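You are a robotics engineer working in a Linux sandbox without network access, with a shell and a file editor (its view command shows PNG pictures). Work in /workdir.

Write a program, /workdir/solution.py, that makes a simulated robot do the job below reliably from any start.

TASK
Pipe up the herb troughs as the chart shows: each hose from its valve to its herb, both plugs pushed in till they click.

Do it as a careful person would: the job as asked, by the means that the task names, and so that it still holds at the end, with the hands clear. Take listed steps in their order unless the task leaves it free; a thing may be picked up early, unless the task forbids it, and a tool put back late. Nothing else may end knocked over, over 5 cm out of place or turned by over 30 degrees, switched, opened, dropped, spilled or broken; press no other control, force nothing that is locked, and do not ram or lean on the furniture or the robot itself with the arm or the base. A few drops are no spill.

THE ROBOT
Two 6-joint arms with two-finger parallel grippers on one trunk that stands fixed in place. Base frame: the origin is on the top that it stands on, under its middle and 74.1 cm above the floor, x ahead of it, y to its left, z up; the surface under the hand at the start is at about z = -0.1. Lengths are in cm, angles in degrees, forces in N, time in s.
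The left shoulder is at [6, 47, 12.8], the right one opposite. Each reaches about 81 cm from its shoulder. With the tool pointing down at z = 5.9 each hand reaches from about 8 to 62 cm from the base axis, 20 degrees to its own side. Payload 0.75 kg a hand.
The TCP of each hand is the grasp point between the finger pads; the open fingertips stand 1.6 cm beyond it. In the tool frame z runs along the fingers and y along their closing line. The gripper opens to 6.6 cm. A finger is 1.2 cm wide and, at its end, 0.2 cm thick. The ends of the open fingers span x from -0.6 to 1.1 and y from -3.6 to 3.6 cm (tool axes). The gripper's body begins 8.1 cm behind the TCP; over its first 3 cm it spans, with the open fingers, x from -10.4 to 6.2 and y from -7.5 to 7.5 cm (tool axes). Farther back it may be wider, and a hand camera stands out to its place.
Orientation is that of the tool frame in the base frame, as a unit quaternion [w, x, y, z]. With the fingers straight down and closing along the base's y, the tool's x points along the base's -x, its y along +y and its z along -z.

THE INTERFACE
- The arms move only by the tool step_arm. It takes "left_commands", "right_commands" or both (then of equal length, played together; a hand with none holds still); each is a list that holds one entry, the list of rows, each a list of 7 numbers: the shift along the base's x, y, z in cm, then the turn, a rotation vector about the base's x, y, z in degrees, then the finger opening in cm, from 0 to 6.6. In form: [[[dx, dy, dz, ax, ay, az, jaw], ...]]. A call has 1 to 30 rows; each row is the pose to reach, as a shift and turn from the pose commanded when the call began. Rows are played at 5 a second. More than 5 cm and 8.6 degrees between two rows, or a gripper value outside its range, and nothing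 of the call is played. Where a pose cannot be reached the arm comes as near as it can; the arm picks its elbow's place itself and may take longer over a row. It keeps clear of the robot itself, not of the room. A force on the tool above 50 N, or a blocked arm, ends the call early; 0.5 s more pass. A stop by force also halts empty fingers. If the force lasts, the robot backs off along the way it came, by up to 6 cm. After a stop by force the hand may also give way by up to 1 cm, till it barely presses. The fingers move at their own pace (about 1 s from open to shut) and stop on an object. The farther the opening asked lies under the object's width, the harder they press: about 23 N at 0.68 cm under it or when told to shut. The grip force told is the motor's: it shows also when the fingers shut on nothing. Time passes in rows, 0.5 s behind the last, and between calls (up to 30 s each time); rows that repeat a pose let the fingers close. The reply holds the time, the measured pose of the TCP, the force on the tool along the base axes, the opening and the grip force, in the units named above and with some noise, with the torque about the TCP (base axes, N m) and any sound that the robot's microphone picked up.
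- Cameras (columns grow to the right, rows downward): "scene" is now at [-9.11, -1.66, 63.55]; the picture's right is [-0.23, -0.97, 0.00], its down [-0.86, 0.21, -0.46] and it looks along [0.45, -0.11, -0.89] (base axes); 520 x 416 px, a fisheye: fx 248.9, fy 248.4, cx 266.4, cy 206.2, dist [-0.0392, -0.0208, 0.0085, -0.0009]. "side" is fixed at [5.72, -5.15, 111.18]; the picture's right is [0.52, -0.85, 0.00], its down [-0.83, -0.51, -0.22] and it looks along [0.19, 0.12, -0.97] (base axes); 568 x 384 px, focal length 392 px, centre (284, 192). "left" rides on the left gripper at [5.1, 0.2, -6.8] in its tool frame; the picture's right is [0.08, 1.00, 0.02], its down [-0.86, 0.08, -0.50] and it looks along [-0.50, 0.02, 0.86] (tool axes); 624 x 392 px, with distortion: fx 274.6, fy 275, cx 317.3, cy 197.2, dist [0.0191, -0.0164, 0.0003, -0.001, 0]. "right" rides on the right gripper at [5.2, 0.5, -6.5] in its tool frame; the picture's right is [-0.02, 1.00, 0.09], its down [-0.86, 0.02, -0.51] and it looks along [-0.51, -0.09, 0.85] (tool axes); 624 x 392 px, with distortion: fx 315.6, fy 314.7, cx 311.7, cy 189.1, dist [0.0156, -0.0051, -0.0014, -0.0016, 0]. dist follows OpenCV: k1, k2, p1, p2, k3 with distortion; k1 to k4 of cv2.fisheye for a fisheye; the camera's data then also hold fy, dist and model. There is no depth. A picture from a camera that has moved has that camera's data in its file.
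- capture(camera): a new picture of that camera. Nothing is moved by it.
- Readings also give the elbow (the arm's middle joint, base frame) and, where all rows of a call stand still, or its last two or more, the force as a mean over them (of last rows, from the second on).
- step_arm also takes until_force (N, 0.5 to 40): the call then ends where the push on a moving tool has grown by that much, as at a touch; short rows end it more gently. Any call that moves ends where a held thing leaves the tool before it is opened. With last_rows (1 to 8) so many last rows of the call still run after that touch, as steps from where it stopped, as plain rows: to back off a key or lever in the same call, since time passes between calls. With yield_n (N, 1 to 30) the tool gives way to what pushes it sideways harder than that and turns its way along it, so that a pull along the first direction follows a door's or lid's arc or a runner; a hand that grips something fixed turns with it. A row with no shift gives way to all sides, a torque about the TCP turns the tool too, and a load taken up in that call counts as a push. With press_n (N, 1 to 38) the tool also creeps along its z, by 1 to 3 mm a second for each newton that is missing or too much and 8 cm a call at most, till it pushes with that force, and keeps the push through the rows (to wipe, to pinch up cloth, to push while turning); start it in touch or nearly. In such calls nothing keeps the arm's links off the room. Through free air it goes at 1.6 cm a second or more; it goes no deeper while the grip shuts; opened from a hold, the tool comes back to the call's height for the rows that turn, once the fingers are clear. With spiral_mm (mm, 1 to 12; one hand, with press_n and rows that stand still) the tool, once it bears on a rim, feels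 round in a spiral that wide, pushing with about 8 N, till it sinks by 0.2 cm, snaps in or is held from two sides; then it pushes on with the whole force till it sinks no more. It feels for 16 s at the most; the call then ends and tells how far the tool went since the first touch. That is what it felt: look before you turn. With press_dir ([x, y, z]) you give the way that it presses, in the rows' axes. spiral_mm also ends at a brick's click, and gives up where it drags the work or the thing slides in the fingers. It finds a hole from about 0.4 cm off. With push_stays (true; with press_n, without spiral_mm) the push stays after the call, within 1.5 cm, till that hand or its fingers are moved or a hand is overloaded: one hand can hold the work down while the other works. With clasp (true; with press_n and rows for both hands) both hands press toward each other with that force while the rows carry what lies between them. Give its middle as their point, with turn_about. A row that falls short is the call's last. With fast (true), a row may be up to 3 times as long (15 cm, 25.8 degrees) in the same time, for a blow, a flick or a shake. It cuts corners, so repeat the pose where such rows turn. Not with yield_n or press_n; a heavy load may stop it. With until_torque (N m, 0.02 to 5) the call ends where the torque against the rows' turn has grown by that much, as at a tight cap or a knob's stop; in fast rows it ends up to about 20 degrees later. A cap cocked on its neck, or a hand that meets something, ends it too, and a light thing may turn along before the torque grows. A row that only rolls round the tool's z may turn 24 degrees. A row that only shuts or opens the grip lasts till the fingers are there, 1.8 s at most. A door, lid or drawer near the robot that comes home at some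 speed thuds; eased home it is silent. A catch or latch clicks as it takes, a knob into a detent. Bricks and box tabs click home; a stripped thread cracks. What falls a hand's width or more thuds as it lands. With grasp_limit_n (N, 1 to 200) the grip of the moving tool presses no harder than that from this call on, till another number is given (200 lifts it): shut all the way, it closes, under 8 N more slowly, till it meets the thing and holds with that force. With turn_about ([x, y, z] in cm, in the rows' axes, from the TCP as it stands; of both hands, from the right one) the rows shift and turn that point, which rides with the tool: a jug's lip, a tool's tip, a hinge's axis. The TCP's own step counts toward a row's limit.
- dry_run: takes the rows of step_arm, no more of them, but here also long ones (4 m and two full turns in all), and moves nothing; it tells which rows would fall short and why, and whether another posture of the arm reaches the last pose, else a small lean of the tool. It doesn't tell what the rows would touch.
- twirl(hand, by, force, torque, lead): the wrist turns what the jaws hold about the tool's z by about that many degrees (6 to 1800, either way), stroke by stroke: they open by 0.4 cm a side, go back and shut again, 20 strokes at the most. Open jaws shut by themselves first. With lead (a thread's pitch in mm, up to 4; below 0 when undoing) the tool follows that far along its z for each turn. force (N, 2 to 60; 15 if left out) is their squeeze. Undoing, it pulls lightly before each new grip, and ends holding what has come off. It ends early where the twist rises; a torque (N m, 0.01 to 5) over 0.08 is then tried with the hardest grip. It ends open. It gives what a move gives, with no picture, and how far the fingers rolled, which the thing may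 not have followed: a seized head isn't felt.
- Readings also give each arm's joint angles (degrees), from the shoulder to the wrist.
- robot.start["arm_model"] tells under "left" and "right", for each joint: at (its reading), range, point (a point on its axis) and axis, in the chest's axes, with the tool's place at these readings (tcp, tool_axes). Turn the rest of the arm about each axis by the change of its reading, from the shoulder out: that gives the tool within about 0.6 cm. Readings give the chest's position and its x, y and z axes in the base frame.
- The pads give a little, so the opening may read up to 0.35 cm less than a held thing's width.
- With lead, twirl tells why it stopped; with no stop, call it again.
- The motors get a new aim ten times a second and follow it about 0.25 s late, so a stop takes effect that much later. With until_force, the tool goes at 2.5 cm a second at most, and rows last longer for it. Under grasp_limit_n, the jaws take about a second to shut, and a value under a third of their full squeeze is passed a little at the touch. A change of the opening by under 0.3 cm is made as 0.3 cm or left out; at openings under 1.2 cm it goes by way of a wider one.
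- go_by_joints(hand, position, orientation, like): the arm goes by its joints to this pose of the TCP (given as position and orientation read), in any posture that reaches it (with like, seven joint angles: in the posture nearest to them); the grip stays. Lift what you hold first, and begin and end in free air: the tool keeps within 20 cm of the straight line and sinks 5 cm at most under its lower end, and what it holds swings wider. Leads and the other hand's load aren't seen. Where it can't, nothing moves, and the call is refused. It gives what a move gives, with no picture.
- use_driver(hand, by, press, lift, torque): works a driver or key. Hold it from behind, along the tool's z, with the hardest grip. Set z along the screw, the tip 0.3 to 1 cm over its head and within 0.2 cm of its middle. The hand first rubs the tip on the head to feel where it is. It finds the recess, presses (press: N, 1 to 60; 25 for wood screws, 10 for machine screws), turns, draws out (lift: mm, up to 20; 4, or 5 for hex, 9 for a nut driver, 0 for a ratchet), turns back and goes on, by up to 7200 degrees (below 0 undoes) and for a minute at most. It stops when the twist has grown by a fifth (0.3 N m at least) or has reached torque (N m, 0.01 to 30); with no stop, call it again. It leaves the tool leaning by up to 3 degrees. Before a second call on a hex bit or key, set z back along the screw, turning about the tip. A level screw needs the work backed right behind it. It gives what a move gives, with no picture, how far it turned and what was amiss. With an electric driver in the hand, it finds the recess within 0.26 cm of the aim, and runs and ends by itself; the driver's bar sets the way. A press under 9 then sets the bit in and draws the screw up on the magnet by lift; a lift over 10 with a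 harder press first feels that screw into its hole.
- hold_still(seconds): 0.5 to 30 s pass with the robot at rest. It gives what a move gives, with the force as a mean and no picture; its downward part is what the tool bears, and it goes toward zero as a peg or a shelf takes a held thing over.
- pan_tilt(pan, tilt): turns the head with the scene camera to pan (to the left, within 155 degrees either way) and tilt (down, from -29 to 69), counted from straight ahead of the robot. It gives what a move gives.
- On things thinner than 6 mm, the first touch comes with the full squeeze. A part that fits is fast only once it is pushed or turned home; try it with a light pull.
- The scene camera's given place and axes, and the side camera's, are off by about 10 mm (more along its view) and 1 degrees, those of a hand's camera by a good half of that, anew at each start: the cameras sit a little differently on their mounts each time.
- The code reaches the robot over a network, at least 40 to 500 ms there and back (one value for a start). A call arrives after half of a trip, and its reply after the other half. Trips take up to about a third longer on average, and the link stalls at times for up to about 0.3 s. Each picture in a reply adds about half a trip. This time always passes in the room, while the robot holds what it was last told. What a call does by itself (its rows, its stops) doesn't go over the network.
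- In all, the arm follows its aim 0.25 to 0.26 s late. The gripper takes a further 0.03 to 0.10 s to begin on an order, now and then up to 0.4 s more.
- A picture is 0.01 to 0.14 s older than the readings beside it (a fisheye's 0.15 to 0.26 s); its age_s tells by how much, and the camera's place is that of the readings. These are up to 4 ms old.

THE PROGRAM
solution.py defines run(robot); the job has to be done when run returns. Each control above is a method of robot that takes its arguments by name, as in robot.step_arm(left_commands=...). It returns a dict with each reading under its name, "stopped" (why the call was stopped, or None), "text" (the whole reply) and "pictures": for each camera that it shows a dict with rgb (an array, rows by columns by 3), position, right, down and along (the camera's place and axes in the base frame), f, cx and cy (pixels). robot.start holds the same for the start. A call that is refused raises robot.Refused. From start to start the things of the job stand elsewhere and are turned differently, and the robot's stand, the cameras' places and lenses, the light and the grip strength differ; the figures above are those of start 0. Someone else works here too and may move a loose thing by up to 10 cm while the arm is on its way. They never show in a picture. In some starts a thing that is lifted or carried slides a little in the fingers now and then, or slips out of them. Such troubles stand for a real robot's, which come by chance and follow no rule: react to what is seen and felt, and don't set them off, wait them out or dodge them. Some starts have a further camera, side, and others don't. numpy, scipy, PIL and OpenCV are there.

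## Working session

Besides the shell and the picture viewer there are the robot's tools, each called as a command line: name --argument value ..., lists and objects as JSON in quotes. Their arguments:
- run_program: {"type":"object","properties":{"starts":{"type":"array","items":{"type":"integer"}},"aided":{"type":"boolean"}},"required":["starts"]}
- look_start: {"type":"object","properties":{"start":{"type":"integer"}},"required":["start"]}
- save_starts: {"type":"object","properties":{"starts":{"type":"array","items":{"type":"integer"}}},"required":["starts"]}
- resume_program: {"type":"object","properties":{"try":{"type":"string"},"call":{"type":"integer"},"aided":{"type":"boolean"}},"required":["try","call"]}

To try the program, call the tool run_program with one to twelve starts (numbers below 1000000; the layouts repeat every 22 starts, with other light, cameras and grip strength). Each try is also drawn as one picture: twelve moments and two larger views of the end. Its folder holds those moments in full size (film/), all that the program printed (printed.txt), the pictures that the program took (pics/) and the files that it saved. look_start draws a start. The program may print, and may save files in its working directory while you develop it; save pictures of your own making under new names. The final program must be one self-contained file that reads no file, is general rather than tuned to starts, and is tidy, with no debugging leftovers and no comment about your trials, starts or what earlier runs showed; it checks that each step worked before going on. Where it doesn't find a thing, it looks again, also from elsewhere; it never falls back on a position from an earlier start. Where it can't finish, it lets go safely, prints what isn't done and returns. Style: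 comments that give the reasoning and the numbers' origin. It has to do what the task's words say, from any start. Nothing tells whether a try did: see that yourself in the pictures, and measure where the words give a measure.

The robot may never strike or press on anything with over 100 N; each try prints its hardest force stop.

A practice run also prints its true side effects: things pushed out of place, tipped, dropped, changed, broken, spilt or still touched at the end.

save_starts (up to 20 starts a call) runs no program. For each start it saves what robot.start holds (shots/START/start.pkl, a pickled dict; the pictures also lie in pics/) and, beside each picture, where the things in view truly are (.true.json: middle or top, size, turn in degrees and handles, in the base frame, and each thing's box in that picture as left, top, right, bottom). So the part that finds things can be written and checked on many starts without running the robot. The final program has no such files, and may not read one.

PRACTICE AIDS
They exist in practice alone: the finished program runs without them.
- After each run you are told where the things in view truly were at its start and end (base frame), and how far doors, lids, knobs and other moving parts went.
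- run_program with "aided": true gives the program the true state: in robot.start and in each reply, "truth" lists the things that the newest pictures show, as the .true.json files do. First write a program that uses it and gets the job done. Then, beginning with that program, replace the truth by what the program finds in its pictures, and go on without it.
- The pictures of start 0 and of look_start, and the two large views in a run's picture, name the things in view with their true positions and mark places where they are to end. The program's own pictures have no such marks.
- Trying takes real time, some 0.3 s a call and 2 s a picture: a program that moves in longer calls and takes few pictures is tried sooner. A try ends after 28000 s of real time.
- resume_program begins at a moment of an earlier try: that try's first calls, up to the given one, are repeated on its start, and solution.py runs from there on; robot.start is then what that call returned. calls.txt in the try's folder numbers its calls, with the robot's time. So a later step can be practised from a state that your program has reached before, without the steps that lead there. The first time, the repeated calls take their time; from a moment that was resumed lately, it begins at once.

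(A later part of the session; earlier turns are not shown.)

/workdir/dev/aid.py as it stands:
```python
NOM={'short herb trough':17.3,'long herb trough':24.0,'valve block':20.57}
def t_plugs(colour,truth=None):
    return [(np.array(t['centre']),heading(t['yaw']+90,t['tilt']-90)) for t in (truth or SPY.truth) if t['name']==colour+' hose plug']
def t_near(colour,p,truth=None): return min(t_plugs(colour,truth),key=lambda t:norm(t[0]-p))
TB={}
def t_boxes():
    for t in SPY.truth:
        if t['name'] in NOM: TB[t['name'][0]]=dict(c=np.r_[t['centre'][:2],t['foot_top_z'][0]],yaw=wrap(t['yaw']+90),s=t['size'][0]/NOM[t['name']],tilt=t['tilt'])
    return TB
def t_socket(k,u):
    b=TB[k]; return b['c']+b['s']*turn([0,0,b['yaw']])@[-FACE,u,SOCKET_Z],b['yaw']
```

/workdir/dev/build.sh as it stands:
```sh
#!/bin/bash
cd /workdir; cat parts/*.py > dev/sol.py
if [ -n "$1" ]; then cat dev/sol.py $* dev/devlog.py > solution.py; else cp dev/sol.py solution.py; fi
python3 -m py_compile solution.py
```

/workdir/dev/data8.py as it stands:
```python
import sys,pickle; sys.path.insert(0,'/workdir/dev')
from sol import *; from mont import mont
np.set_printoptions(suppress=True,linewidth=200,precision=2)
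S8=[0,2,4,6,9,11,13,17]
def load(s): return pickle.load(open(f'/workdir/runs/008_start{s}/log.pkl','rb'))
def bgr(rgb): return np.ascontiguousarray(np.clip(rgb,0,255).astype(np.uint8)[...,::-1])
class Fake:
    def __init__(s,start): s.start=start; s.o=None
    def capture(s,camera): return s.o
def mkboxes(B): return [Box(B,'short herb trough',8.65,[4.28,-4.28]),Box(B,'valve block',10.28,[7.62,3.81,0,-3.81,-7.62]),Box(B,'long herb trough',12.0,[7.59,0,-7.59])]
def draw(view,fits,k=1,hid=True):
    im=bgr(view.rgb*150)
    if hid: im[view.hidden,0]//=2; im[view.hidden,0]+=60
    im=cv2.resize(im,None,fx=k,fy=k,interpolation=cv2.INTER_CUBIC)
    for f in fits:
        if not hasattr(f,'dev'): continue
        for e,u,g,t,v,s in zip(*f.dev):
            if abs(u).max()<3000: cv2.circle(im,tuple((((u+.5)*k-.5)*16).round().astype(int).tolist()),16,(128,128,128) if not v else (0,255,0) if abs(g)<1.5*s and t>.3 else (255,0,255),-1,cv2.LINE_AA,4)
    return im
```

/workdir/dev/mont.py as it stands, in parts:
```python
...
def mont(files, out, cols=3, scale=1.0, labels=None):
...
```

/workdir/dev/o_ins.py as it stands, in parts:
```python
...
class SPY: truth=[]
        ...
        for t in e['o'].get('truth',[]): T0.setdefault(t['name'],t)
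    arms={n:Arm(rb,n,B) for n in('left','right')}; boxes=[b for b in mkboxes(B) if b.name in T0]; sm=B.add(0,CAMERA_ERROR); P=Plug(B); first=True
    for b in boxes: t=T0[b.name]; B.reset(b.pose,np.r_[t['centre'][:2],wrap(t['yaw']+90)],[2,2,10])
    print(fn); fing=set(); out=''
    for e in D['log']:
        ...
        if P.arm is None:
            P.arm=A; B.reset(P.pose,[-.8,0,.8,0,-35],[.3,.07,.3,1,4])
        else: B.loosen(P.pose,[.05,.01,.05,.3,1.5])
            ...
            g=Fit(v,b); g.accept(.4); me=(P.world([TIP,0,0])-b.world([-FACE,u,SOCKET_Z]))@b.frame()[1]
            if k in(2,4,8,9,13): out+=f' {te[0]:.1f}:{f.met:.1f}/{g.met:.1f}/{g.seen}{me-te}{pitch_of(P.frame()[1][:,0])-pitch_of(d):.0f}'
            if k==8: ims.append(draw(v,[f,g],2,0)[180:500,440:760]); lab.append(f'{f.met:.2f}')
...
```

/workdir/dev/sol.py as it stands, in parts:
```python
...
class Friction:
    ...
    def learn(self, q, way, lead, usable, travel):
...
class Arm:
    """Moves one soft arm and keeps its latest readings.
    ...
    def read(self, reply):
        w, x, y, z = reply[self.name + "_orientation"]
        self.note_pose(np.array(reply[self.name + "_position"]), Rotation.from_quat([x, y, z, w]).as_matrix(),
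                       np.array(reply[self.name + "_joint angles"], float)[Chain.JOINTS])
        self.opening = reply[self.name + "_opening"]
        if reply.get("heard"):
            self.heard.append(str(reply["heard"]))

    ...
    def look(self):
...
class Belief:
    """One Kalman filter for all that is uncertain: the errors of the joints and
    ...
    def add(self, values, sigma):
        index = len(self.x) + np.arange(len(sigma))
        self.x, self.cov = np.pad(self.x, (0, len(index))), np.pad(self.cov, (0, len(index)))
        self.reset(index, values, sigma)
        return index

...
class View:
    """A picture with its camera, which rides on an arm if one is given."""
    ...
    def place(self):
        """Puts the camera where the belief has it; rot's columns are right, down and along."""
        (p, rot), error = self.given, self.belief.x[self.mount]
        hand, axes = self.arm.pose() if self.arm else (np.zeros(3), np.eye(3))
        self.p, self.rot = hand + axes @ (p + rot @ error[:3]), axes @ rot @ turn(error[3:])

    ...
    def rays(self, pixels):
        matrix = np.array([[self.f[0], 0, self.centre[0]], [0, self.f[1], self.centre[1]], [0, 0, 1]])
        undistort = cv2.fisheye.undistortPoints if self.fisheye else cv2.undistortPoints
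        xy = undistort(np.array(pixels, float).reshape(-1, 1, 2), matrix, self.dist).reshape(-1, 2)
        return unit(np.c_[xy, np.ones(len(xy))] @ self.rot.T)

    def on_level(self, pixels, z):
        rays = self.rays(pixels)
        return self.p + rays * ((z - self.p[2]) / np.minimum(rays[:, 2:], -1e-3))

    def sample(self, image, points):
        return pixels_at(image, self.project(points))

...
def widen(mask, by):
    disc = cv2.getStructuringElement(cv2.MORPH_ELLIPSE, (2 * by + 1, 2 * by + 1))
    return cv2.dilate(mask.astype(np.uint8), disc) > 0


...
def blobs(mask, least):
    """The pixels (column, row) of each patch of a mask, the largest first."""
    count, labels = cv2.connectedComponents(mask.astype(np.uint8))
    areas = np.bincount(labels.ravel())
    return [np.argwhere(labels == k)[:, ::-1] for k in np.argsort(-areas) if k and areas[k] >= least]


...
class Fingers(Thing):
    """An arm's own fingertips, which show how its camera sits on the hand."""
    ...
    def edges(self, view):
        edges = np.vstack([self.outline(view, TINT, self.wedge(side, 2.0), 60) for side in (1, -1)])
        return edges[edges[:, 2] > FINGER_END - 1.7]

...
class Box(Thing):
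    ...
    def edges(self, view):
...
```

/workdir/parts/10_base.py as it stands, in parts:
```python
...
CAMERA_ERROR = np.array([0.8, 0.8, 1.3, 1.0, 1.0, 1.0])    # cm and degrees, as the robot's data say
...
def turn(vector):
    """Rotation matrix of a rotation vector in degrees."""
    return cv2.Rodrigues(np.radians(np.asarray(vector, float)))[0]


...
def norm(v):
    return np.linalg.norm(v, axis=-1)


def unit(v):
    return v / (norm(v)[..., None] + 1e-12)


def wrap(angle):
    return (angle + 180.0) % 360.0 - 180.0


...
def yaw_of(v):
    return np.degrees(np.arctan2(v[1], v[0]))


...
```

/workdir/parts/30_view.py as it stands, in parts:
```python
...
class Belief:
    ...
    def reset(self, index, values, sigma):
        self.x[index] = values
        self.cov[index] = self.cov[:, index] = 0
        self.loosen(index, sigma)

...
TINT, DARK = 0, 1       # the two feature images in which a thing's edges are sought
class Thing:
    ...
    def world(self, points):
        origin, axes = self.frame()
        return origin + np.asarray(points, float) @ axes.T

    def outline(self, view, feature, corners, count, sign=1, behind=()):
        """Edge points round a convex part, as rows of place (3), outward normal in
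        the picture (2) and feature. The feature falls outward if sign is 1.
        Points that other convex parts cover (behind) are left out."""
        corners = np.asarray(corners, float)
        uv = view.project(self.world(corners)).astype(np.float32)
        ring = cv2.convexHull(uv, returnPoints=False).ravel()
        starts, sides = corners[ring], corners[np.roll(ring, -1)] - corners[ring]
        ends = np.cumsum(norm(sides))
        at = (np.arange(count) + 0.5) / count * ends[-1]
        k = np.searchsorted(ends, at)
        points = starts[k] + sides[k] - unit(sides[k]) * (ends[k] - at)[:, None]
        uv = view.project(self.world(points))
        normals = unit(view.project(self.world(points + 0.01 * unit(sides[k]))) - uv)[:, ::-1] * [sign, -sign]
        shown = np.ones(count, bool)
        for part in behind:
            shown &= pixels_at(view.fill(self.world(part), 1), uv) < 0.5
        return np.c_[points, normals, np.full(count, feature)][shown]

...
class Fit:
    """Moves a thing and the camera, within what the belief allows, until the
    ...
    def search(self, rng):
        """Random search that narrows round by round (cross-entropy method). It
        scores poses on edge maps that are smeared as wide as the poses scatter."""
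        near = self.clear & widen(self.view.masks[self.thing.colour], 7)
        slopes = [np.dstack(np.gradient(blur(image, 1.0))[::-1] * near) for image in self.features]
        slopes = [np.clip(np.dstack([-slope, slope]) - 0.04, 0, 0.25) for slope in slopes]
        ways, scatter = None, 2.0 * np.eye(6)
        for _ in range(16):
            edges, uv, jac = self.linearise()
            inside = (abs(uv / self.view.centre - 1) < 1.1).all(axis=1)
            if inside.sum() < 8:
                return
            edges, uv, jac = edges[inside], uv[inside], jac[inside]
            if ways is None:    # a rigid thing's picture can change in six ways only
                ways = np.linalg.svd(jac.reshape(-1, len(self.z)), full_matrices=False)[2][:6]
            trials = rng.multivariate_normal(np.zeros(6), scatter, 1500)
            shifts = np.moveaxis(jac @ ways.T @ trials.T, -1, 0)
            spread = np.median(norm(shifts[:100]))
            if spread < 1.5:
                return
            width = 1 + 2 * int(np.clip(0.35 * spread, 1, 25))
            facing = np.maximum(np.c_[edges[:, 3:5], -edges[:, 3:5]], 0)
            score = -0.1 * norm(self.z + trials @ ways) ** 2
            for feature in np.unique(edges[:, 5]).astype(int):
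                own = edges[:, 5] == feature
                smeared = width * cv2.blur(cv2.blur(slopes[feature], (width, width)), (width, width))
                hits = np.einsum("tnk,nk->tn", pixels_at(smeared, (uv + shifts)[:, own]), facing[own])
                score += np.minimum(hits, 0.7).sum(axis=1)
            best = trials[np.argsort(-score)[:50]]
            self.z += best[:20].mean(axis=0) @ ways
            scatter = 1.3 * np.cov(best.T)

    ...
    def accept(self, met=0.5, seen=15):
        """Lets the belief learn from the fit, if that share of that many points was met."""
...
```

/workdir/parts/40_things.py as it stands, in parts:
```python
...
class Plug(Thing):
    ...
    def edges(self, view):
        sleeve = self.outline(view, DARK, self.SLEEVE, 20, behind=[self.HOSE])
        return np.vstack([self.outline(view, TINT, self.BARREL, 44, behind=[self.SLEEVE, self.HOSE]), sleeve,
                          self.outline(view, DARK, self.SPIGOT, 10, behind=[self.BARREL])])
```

View /workdir/view/a.png

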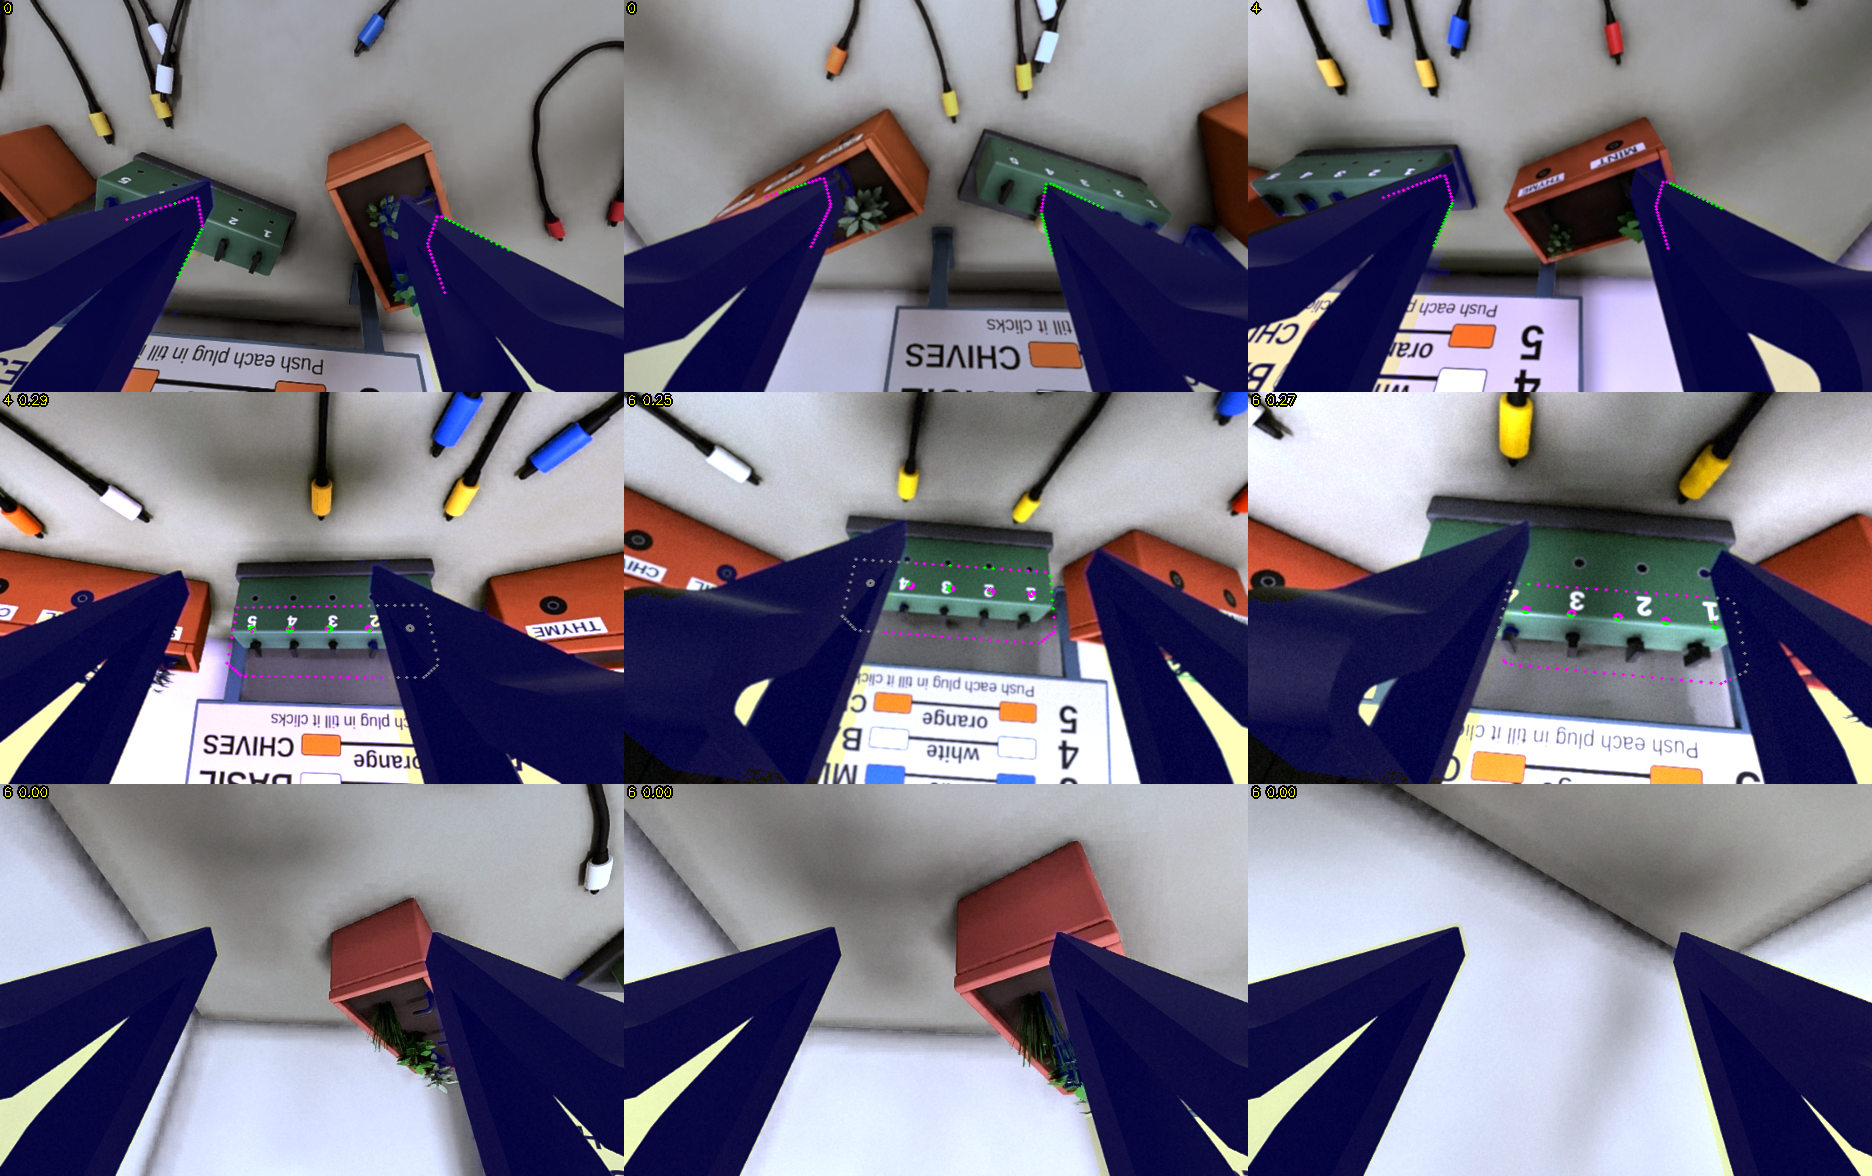

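```bash
cd /workdir && python3 - <<'E'
s=open('parts/30_view.py').read()
s=s.replace("        for _ in range(16):\n            edges, uv, jac","        for step in range(16):\n            edges, uv, jac")
s=s.replace("""            for feature in np.unique(edges[:, 5]).astype(int):
""","""            # Print has dark edges too, so the colour leads the first rounds.
            for feature in np.unique(edges[:, 5]).astype(int)[:1 + (step >= 3)]:
""")
s+='''def learn(view, thing, met=0.6, seen=15):
    """Fits the thing, searching anew while the fit is poor; tells whether it was found."""
    fits = [Fit(view, thing)]
    while len(fits) < 4 and fits[-1].met < 0.8:
        fits.append(Fit(view, thing, len(fits)))
    return max(fits, key=lambda fit: fit.met * fit.seen - 0.3 * fit.z @ fit.z).accept(met, seen)


'''
open('parts/30_view.py','w').write(s)
s=open('dev/o_ins.py').read()
s=s.replace("    arms={n:","    SPY.truth=list(T0.values()); t_boxes()\n    arms={n:")
open('dev/o_ins.py','w').write(s)
E
dev/build.sh; python3 dev/o_box.py 0 | grep F | sed 's/\/[0-9.]*//g'; python3 dev/o_ins.py 019_start90 018_start46 019_start24
```

```text
0: F0.40 F0.53 ss0.91 sv0.96 sl0.96 lv0.92 lv0.54 ls0.98 ls0.96 rv0.96 rv0.94 rl0.96 rl0.88 0.8s
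2: F0.99 F1.00 ss0.96 sv1.00 sl0.87 lv0.93 lv0.95 ls0.97 ls0.98 rv0.96 rv0.89 rl0.92 rl0.88 0.8s
4: F0.39 F0.97 ss0.96 sv0.96 sl0.93 lv0.89 lv0.97 ls0.99 ls0.97 rv0.84 rv0.88 rl0.96 rl0.91 0.8s
6: F0.93 F0.93 ss0.93 sv1.00 sl0.91 lv0.88 lv0.94 ls0.93 ls0.98 rv0.00 rv0.00 rl0.00 rl0.00 0.6s
9: F0.96 F0.81 ss0.96 sv0.99 sl0.94 lv0.95 lv0.87 ls0.99 ls0.91 rv0.98 rv0.94 rl0.96 rl0.93 0.8s
11: F0.43 F0.99 ss0.94 sv0.99 sl0.99 lv0.93 lv0.93 ls0.98 ls0.97 rv0.94 rv0.86 rl0.95 rl0.95 0.9s
13: F0.94 F0.84 ss0.91 sv0.99 sl1.00 lv0.88 lv0.84 ls0.99 ls0.97 rv0.00 rv0.00 rl0.96 rl1.00 0.7s
17: F1.00 F0.94 ss0.93 sv0.94 sl0.93 lv0.93 lv0.94 ls0.98 ls0.96 rv0.00 rv0.00 rl0.76 rl0.80 0.7s
019_start90

F0.96 l red lying 1.00 [ 0.66 -6.34] held 0.94 [ -0.43   0.     1.3    0.12 -40.04]
    -5.1:1.0/0.8/51[ 0.99 -0.25 -0.08]-1 -1.3:1.0/0.6/44[ 0.91 -0.24 -0.09]-1 -0.6:1.0/0.6/43[ 0.84 -0.24 -0.08]-1 0.3:1.0/0.8/31[ 0.7  -0.15 -0.1 ]-1
F0.99 r orange lying 0.89 [ 0.64 -5.55] held 0.61 [  0.15   0.05   1.72   0.62 -40.03]
    -6.1:0.8/0.7/60[ 0.87 -0.17 -0.41]-7 -3.4:0.9/0.6/68[ 0.57 -0.17 -0.28]-4 -0.6:1.0/0.7/70[ 0.37 -0.06 -0.17]-2 -0.2:1.0/0.6/70[ 0.39 -0.09 -0.17]-1 -0.2:0.6/0.7/35[ 0.68  0.21 -1.05]-18
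l yellow lying 0.96 [ 0.68 -3.56] held 0.67 [ -0.1    0.04   1.46  -0.31 -40.29]
    -5.8:0.7/0.8/33[ 0.74 -0.12 -0.21]-3 -3.4:0.7/0.6/51[ 0.79 -0.06 -0.17]-2 -0.6:0.7/0.7/35[ 0.76 -0.08 -0.19]-2 -0.3:0.7/0.6/41[ 0.85 -0.12 -0.23]-3 -0.2:0.6/0.6/28[ 0.8  -0.11 -0.53]-8
r white lying 0.55 [ 0.93 -3.46] held 0.68 [ -0.5    0.03   1.17  -0.11 -42.39]
    -5.5:0.7/0.6/37[ 0.74  0.07 -0.33]-11 -3.2:0.8/0.6/58[ 0.72  0.14 -0.38]-11 -0.5:0.7/0.4/69[ 0.72  0.16 -0.34]-11 -0.1:0.8/0.5/69[ 0.65  0.09 -0.36]-12 0.5:0.7/0.5/68[ 0.65  0.09 -0.4 ]-12
r orange lying 0.92 [ 0.43 -3.86] held 0.73 [ -1.39   0.11   0.04   0.1  -39.64]
    -5.2:0.8/0.9/87[0.24 0.08 1.52]-5 -3.6:0.8/0.8/69[0.11 0.04 1.64]-4 -0.5:0.7/0.8/63[-0.06  0.05  1.4 ]-5 -0.2:0.8/0.7/63[-0.01  0.1   1.28]-6 0.6:0.6/0.7/64[-0.12  0.11  1.03]-8
l red lying 0.75 [  0.85 -21.08] held 0.77 [ -0.38  -0.01   1.24  -0.01 -41.82]
    -5.8:0.9/0.7/62[ 0.25 -0.03  0.12]-2 -3.3:0.9/0.8/73[0.2  0.1  0.05]-1 -0.6:0.9/0.7/80[ 0.14  0.02 -0.05]-2 -0.3:1.0/0.7/80[ 0.16  0.02 -0.01]-1 -0.1:1.0/0.7/80[ 0.16  0.06 -0.05]-1
018_start46

F1.00 r yellow lying 1.00 [ 0.62 -2.91] held 0.80 [ -0.33  -0.01   1.4   -0.12 -38.51]
    -5.1:0.9/0.9/66[ 0.53 -0.12 -0.01]-2 -1.3:0.8/0.9/85[ 0.58 -0.04 -0.06]-1 -0.6:0.9/0.9/76[ 0.53 -0.13 -0.19]-2 0.3:0.9/0.8/66[ 0.5  -0.05 -0.06]1
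r orange lying 0.71 [ 0.68 -9.28] held 0.27 [ -0.8   0.    0.8   0.  -35. ]
    -5.5:0.4/0.6/53[1.16 0.03 1.76]3 -3.6:0.4/0.9/34[1.06 0.08 1.79]4 -0.6:0.4/0.8/56[0.89 0.14 1.87]5 -0.2:0.4/0.8/58[0.9  0.24 1.79]6 0.5:0.4/0.8/55[0.92 0.18 1.92]9
r orange lying 0.63 [ 0.45 -3.8 ] held 0.96 [  0.26  -0.     1.42  -0.5  -35.05]
    -6.1:0.9/0.8/53[0.53 0.02 0.1 ]-1 -3.4:0.8/0.7/79[ 0.46  0.18 -0.  ]-1 -0.5:0.9/0.6/58[ 0.49  0.09 -0.01]-0 -0.3:0.8/0.6/61[ 0.47  0.04 -0.  ]-0 0.5:0.9/0.6/65[ 0.24 -0.16  0.05]0
F1.00 l red lying 1.00 [ 0.82 -1.72] held 0.88 [ -0.44  -0.01   1.33   0.04 -40.89]
    -5.5:0.8/0.9/45[0.27 0.07 0.02]-4 -3.4:0.9/0.9/52[0.22 0.02 0.04]-1 -0.6:0.9/0.8/65[ 0.16 -0.01  0.09]0 -0.2:0.9/0.8/65[ 0.16 -0.04  0.08]0 0.5:0.9/0.8/64[0.09 0.03 0.09]0
l red lying 0.96 [ 0.84 -9.52] held 0.61 [ -0.25   0.01   1.33   0.01 -43.34]
    -6.3:0.8/0.7/55[ 1.16 -0.06 -0.13]-8 -3.4:0.8/0.8/57[ 1.29 -0.16 -0.19]-8 -0.7:0.9/0.8/44[ 1.3  -0.18 -0.32]-10 -0.2:0.9/0.7/46[ 1.3  -0.25 -0.4 ]-11 0.5:0.9/0.7/47[ 1.28 -0.17 -0.37]-11
l blue lying 0.94 [ 0.76 -2.53] held 0.78 [ -0.4    0.01   1.2    0.01 -41.17]
    -5.3:0.9/0.8/19[ 0.02 -0.    0.06]-6 -3.3:0.9/0.6/42[0.04 0.03 0.05]-3 -0.6:1.0/0.5/50[ 0.09 -0.02  0.2 ]-1 -0.3:1.0/0.7/55[0.14 0.03 0.19]-1 0.5:1.0/0.7/63[0.08 0.11 0.19]-1
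019_start24

F0.94 l red lying 1.00 [ 0.74 -6.28] held 0.83 [ -0.32  -0.     1.22  -0.26 -39.61]
    -5.5:0.8/0.6/28[ 0.59 -0.89 -0.03]-1 -1.1:0.8/0.5/39[ 0.37 -0.97 -0.05]-2 -0.7:0.8/0.4/40[ 0.41 -0.97 -0.03]-2 0.4:0.8/0.5/25[ 0.27 -0.92 -0.05]-2
F1.00 r orange lying 0.94 [ 0.66 -3.59] held 0.53 [  0.06   0.03   1.71   0.44 -40.79]
   
```

View /workdir/view/a.png

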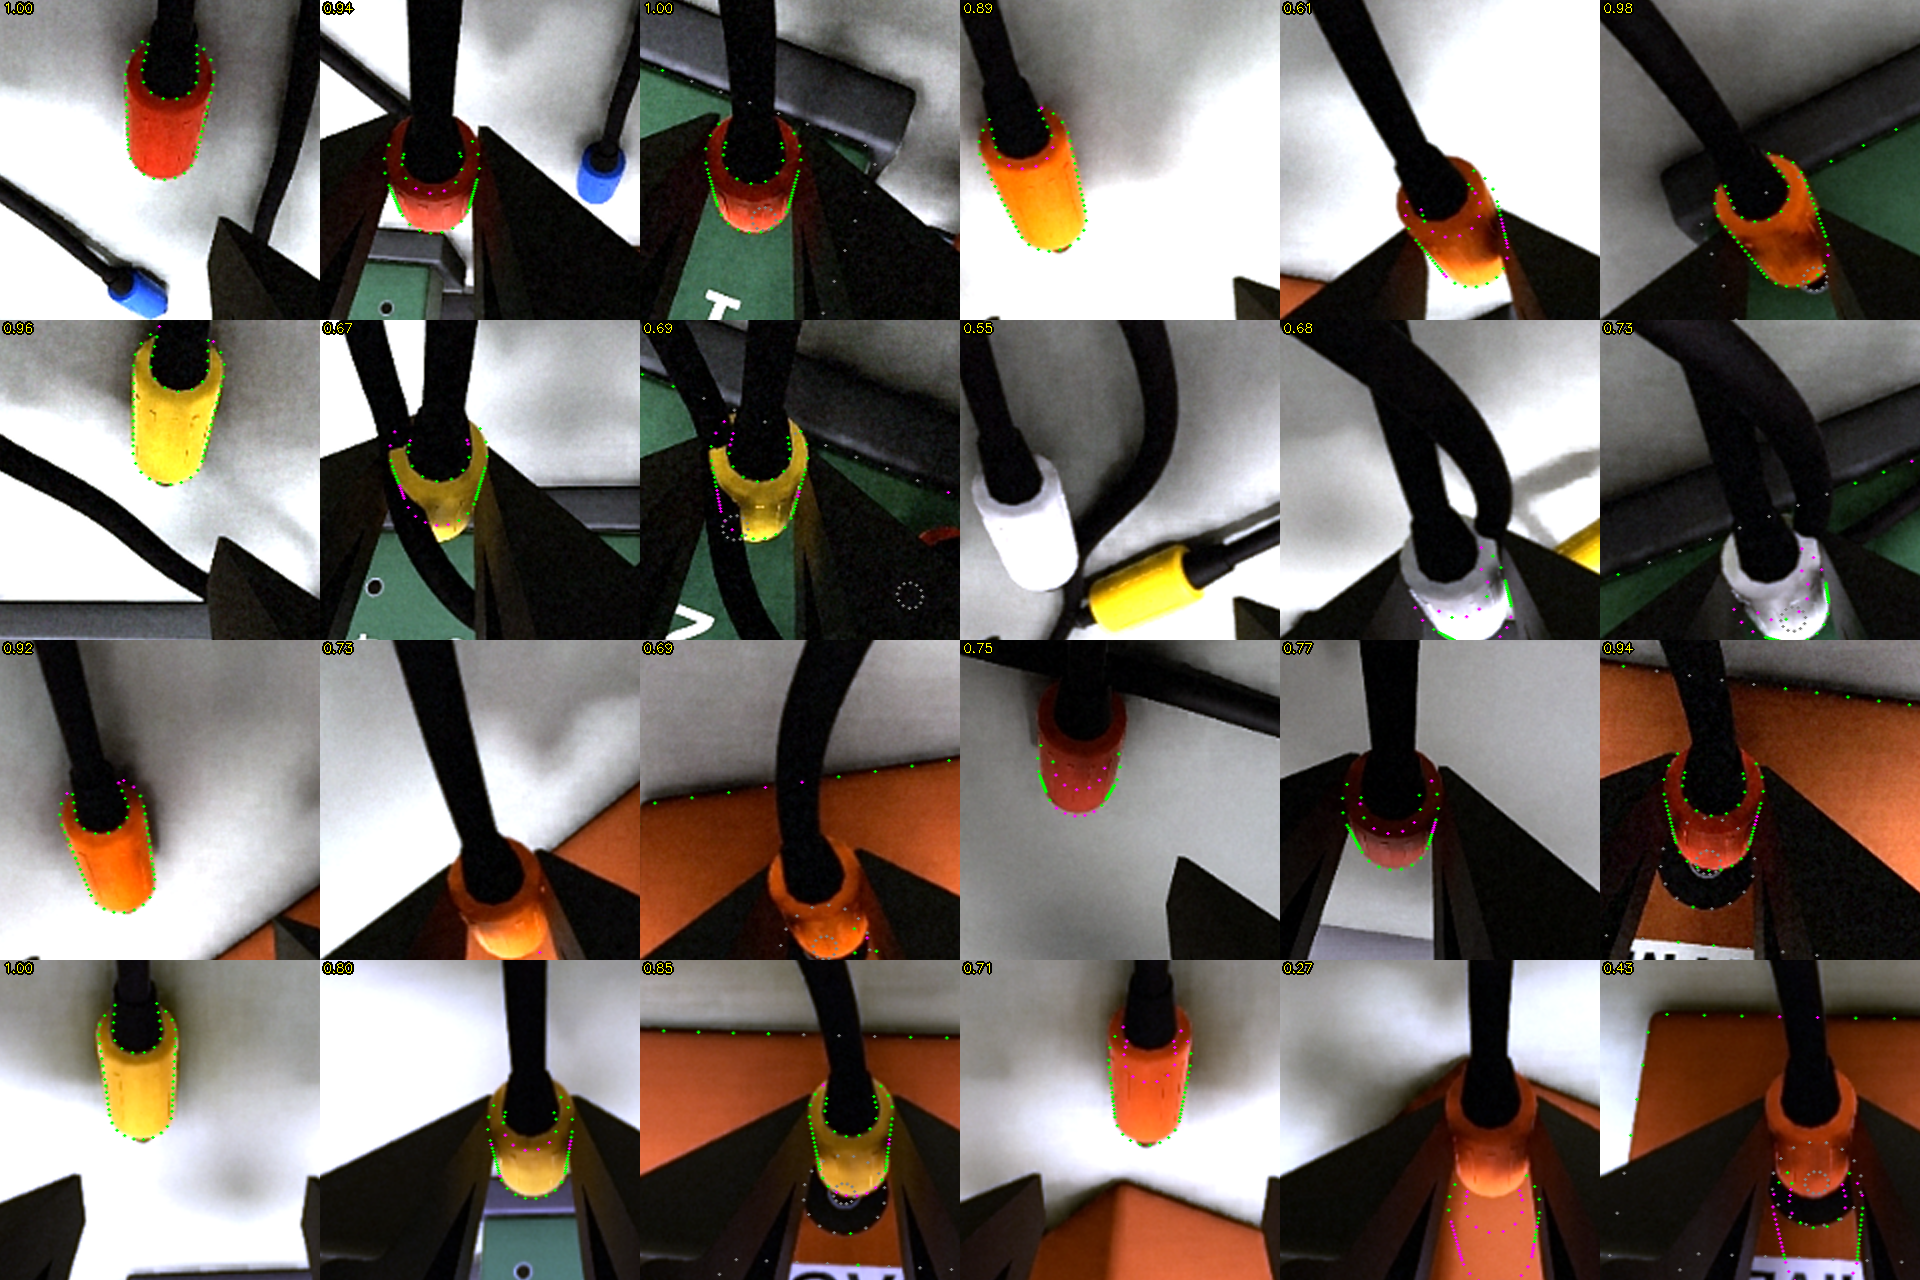

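```bash
cd /workdir && python3 - <<'E'
s=open('parts/30_view.py').read()
s=s.replace("""        ends = np.cumsum(norm(sides))
        at = (np.arange(count) + 0.5) / count * ends[-1]
        k = np.searchsorted(ends, at)
        points = starts[k] + sides[k] - unit(sides[k]) * (ends[k] - at)[:, None]
""","""        rays = unit(self.world(starts) - view.p)
        swept = np.r_[0, np.cumsum(norm(np.roll(rays, -1, axis=0) - rays))]
        at = np.interp((np.arange(count) + 0.5) / count * swept[-1], swept, np.arange(len(swept)))
        k = at.astype(int)
        points = starts[k] + sides[k] * (at - k)[:, None]
""")
open('parts/30_view.py','w').write(s)
s=open('parts/40_things.py').read()
s=s.replace("""        sleeve = self.outline(view, DARK, self.SLEEVE, 20, behind=[self.HOSE])
        return np.vstack([self.outline(view, TINT, self.BARREL, 44, behind=[self.SLEEVE, self.HOSE]), sleeve,
""","""        return np.vstack([self.outline(view, TINT, self.BARREL, 50, behind=[self.SLEEVE, self.HOSE]),
                          self.outline(view, TINT, self.SLEEVE, 30, -1, behind=[self.HOSE]),
""")
open('parts/40_things.py','w').write(s)
s=open('dev/o_ins.py').read()
s=s.replace("[-.8,0,.8,0,-35]","[-.35,0,1.1,0,-37]").replace("fing=set();","fing=set(); B.reset(B.room[1:],TB['v']['s'],[.005]);")
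s=s.replace("k in(2,4,8,9,13)","k in(4,8,13)")
open('dev/o_ins.py','w').write(s)
E
dev/build.sh; python3 dev/o_ins.py 019_start90 018_start46
```

```text
019_start90

F0.97 l red lying 0.95 [ 0.66 -6.33] held 1.00 [ -0.42   0.01   1.32  -0.01 -40.07]
    -5.1:1.0/0.8/47[ 0.89 -0.24 -0.08]-1 -1.3:1.0/0.7/43[ 0.83 -0.22 -0.11]-1 0.3:1.0/0.7/30[ 0.67 -0.18 -0.12]-1
F0.97 r orange lying 0.89 [ 0.63 -2.63] held 0.72 [  0.31  -0.02   1.66   1.02 -36.7 ]
    -3.4:1.0/0.8/72[ 0.51 -0.23 -0.23]-2 -0.6:1.0/0.8/68[ 0.43 -0.06 -0.13]-1 -0.2:0.5/0.7/35[ 0.71  0.19 -0.91]-14
l yellow lying 0.94 [ 0.64 -3.21] held 0.71 [ -0.09   0.04   1.37  -0.42 -38.66]
    -3.4:0.7/0.7/51[ 0.63 -0.07 -0.13]-2 -0.6:0.7/0.7/37[ 0.7  -0.11 -0.15]-2 -0.2:0.6/0.6/28[ 0.74 -0.15 -0.46]-7
r white lying 0.60 [ 0.91 -3.19] held 0.87 [ -0.05  -0.02   1.1   -0.42 -35.21]
    -3.2:0.9/0.5/56[ 0.38  0.07 -0.11]-0 -0.5:0.9/0.5/66[ 0.46  0.09 -0.06]-0 0.5:0.9/0.4/69[ 0.38  0.02 -0.13]-2
r orange lying 0.90 [ 0.43 -3.54] held 0.90 [ -0.25   0.02   1.42  -0.45 -37.86]
    -3.6:0.9/0.9/74[ 0.11 -0.11  0.  ]-1 -0.5:0.9/0.8/63[ 0.17 -0.14  0.09]-0 0.6:0.9/0.7/63[ 0.14 -0.09 -0.01]-1
l red lying 0.97 [  0.87 -10.07] held 0.96 [ -0.22   0.01   1.16  -0.35 -40.91]
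    -3.3:1.0/0.8/72[0.2  0.1  0.04]-2 -0.6:1.0/0.7/79[ 0.16  0.02 -0.06]-2 -0.1:1.0/0.7/79[ 0.19  0.07 -0.07]-1
018_start46

F1.00 r yellow lying 0.90 [ 0.63 -2.73] held 0.93 [ -0.28  -0.01   1.5   -0.35 -38.52]
    -5.1:0.9/0.9/62[ 0.28 -0.12 -0.02]-3 -1.3:1.0/0.9/83[ 0.49 -0.05  0.07]0 0.3:1.0/0.8/68[ 0.49 -0.05 -0.05]0
r orange lying 0.90 [ 0.62 -1.77] held 0.73 [ -0.02   0.01   1.23   0.35 -37.02]
    -3.6:0.9/0.9/45[ 0.38 -0.05  0.01]-1 -0.6:0.9/0.8/60[ 0.42 -0.08  0.  ]-1 0.5:0.9/0.8/59[ 0.43 -0.1   0.03]0
r orange lying 0.73 [0.51 1.12] held 0.98 [  0.26  -0.     1.44  -0.6  -35.24]
    -3.4:0.9/0.7/75[0.43 0.16 0.02]-0 -0.5:0.9/0.7/58[ 0.42  0.02 -0.04]0 0.5:0.9/0.6/62[ 0.19 -0.23  0.08]0
F1.00 l red lying 0.94 [ 0.81 -1.46] held 0.97 [ -0.29   0.01   1.34  -0.27 -36.5 ]
    -3.4:1.0/0.9/49[0.28 0.04 0.08]0 -0.6:1.0/0.8/65[0.22 0.01 0.08]0 0.5:0.9/0.9/63[0.15 0.04 0.08]0
l red lying 0.89 [ 0.79 -5.45] held 0.97 [  0.18   0.01   1.13   0.03 -38.16]
    -3.4:1.0/0.7/56[0.56 0.   0.11]0 -0.7:1.0/0.8/45[ 0.58 -0.05  0.03]0 0.5:1.0/0.8/47[0.5  0.02 0.03]-0
l blue lying 0.88 [ 0.76 -2.49] held 0.98 [ -0.28   0.     1.3    0.12 -36.68]
    -3.3:1.0/0.6/38[0.06 0.08 0.11]-1 -0.6:1.0/0.6/51[ 0.12 -0.    0.21]-1 0.5:1.0/0.6/64[0.04 0.14 0.17]-1
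```

View /workdir/view/a.png

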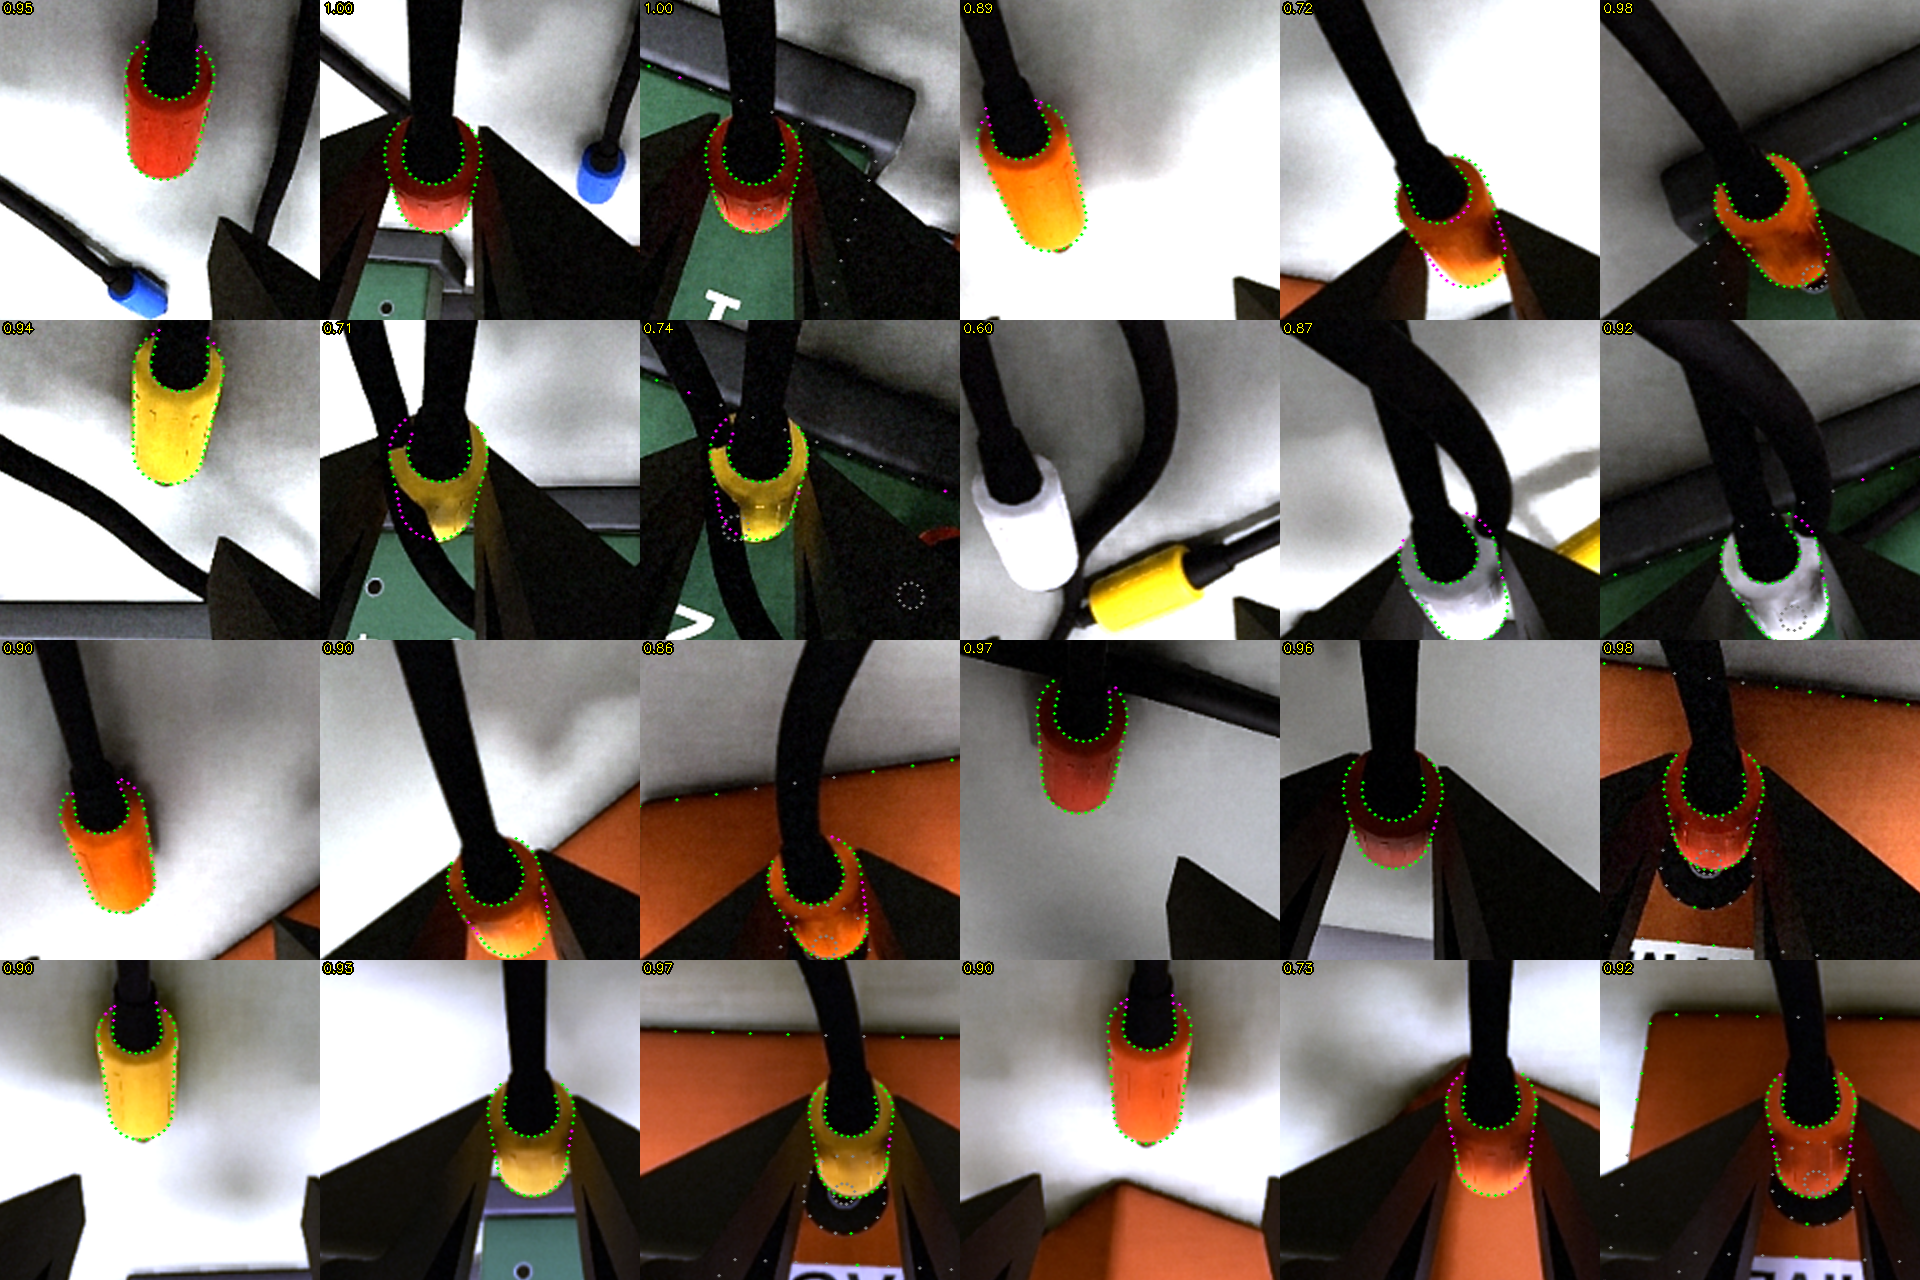

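```bash
cd /workdir && cat > dev/calib8.py <<'E'
import sys; sys.path.insert(0,'/workdir/dev')
from data8 import *
def calib(s,hand=True):
    D=load(s); tr=D['log'][-1]; rb=Fake(pickle.load(open(f'shots/{s}/start.pkl','rb'))); B=Belief()
    arms={n:Arm(rb,n,B) for n in('left','right')}; boxes=mkboxes(B); sm=B.add(0,CAMERA_ERROR); V=[]
    for b in boxes: t=tr['T'][b.name]; B.reset(b.pose,np.r_[t['centre'][:2],wrap(t['yaw']+90)],[.05,.05,.5])
    B.reset(B.room,[tr['T']['valve block']['foot_top_z'][0],tr['T']['long herb trough']['size'][0]/24],[.05,.003])
    for n,A in arms.items(): rb.o=rb.start; learn(A.look(),Fingers(A),.8)
    for e in D['log'][:-1]:
        if e['kind']!='cap' or e['tag'] in('chart','plug','far'): continue
        if e['n']=='scene': v=sv=View(e['o']['pictures']['scene'],B,sm); [learn(v,b) for b in boxes]
        elif hand:
            A=arms[e['n']]; A.read(e['last']); rb.o=e['o']; v=A.look()
            if learn(v,[b for b in boxes if b.name==e['tag']][0]): V.append(v)
    sv.place(); return B,sv,V,boxes,tr
if __name__=='__main__':
  ims=[]
  for s in (0,2,4,9,11,17):
    B,sv,V,boxes,tr=calib(s); pts=[]
    for col in('orange','blue'):
        for b in blobs(sv.masks[col],40):
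            r=sv.rays([b.mean(0)])[0]
            if len(b)>250 or sv.on_level([b.mean(0)],0)[0,0]<75: continue
            for v in V:
                for c in blobs(v.masks[col],300):
                    if widen(v.hidden,2)[c[:,1],c[:,0]].any() or c[:,1].max()>389 or len(c)>4000: continue
                    r2=v.rays([c.mean(0)])[0]; t=np.linalg.lstsq(np.c_[r,-r2],v.p-sv.p,rcond=None)[0]; a,b2=sv.p+t[0]*r,v.p+t[1]*r2
                    if norm(a-b2)<.6 and 55<a[0]<78 and abs(a[2]-(17.5 if col=='orange' else 27))<4: pts.append(np.r_[a[:2],a[2]-B.table].round(1))
    print(s,'%.3f'%B.size,*pts[:7])
E
python3 dev/calib8.py
```

```text
0 0.983 [55.1 12.3 17. ]
2 1.017 [62.6 -6.6 16.6] [62.7 -6.7 16.6] [62.6 -6.6 16.6] [62.2  8.8 16.6] [62.   8.8 16.8] [61.9  8.8 16.8] [63.9  8.9 24.6]
4 1.004 [59.8 -2.9 16.6] [59.2 -2.9 17.1]
9 0.971 [63.3 -7.9 16.8] [63.1 -7.9 16.9] [64.3  7.6 16.7] [64.5  7.6 16.6]
11 1.029 [58.8 -1.7 16.8] [58.9 -1.7 16.7] [58.4 13.7 16.9] [60.1 13.7 24.8] [60.5 -1.7 24.6]
17 0.980 [61.2 -4.7 16.8] [61.2 -4.7 16.9] [61.9 10.7 16.8] [62.9 -4.9 24.8]
```

```bash
cd /workdir && python3 - <<'E'
import sys; sys.path.insert(0,'dev')
from calib8 import *
ims=[]
for s,a,b in((2,(62.6,-6.6),(62.0,8.8)),(11,(58.85,-1.7),(58.4,13.7))):
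    B,sv,V,boxes,tr=calib(s); c=np.r_[(np.add(a,b))/2,B.table+16.7]; yaw=yaw_of(np.subtract(b,a))-90; R=turn([0,0,yaw])@turn([0,12,0])
    v,u=np.mgrid[32:-18:-.0625,25:-25:-.0625]; P=c+np.dstack([0*u,u,v])@R.T; im=bgr(sv.sample(sv.rgb,P)*150)
    for k in range(-25,26,5): cv2.line(im,((25-k)*16,0),((25-k)*16,800),(0,255,0)); cv2.putText(im,str(k),((25-k)*16,12),0,.5,(0,0,255))
    for k in range(-15,31,5): cv2.line(im,(0,(32-k)*16),(800,(32-k)*16),(0,255,0)); cv2.putText(im,str(k),(0,(32-k)*16),0,.5,(0,0,255))
    ims.append(im); print(sv.sample(sv.rgb,c+np.array([[0,17,26.],[0,-17,26],[0,18,5]])@R.T))
mont(ims,'view/a.png',2,1)
E
```

```text
[[0.25 0.32 0.48]
 [0.35 0.4  0.59]
 [1.19 1.11 1.3 ]]
[[0.3  0.38 0.54]
 [0.45 0.55 0.73]
 [1.21 1.21 1.3 ]]
```

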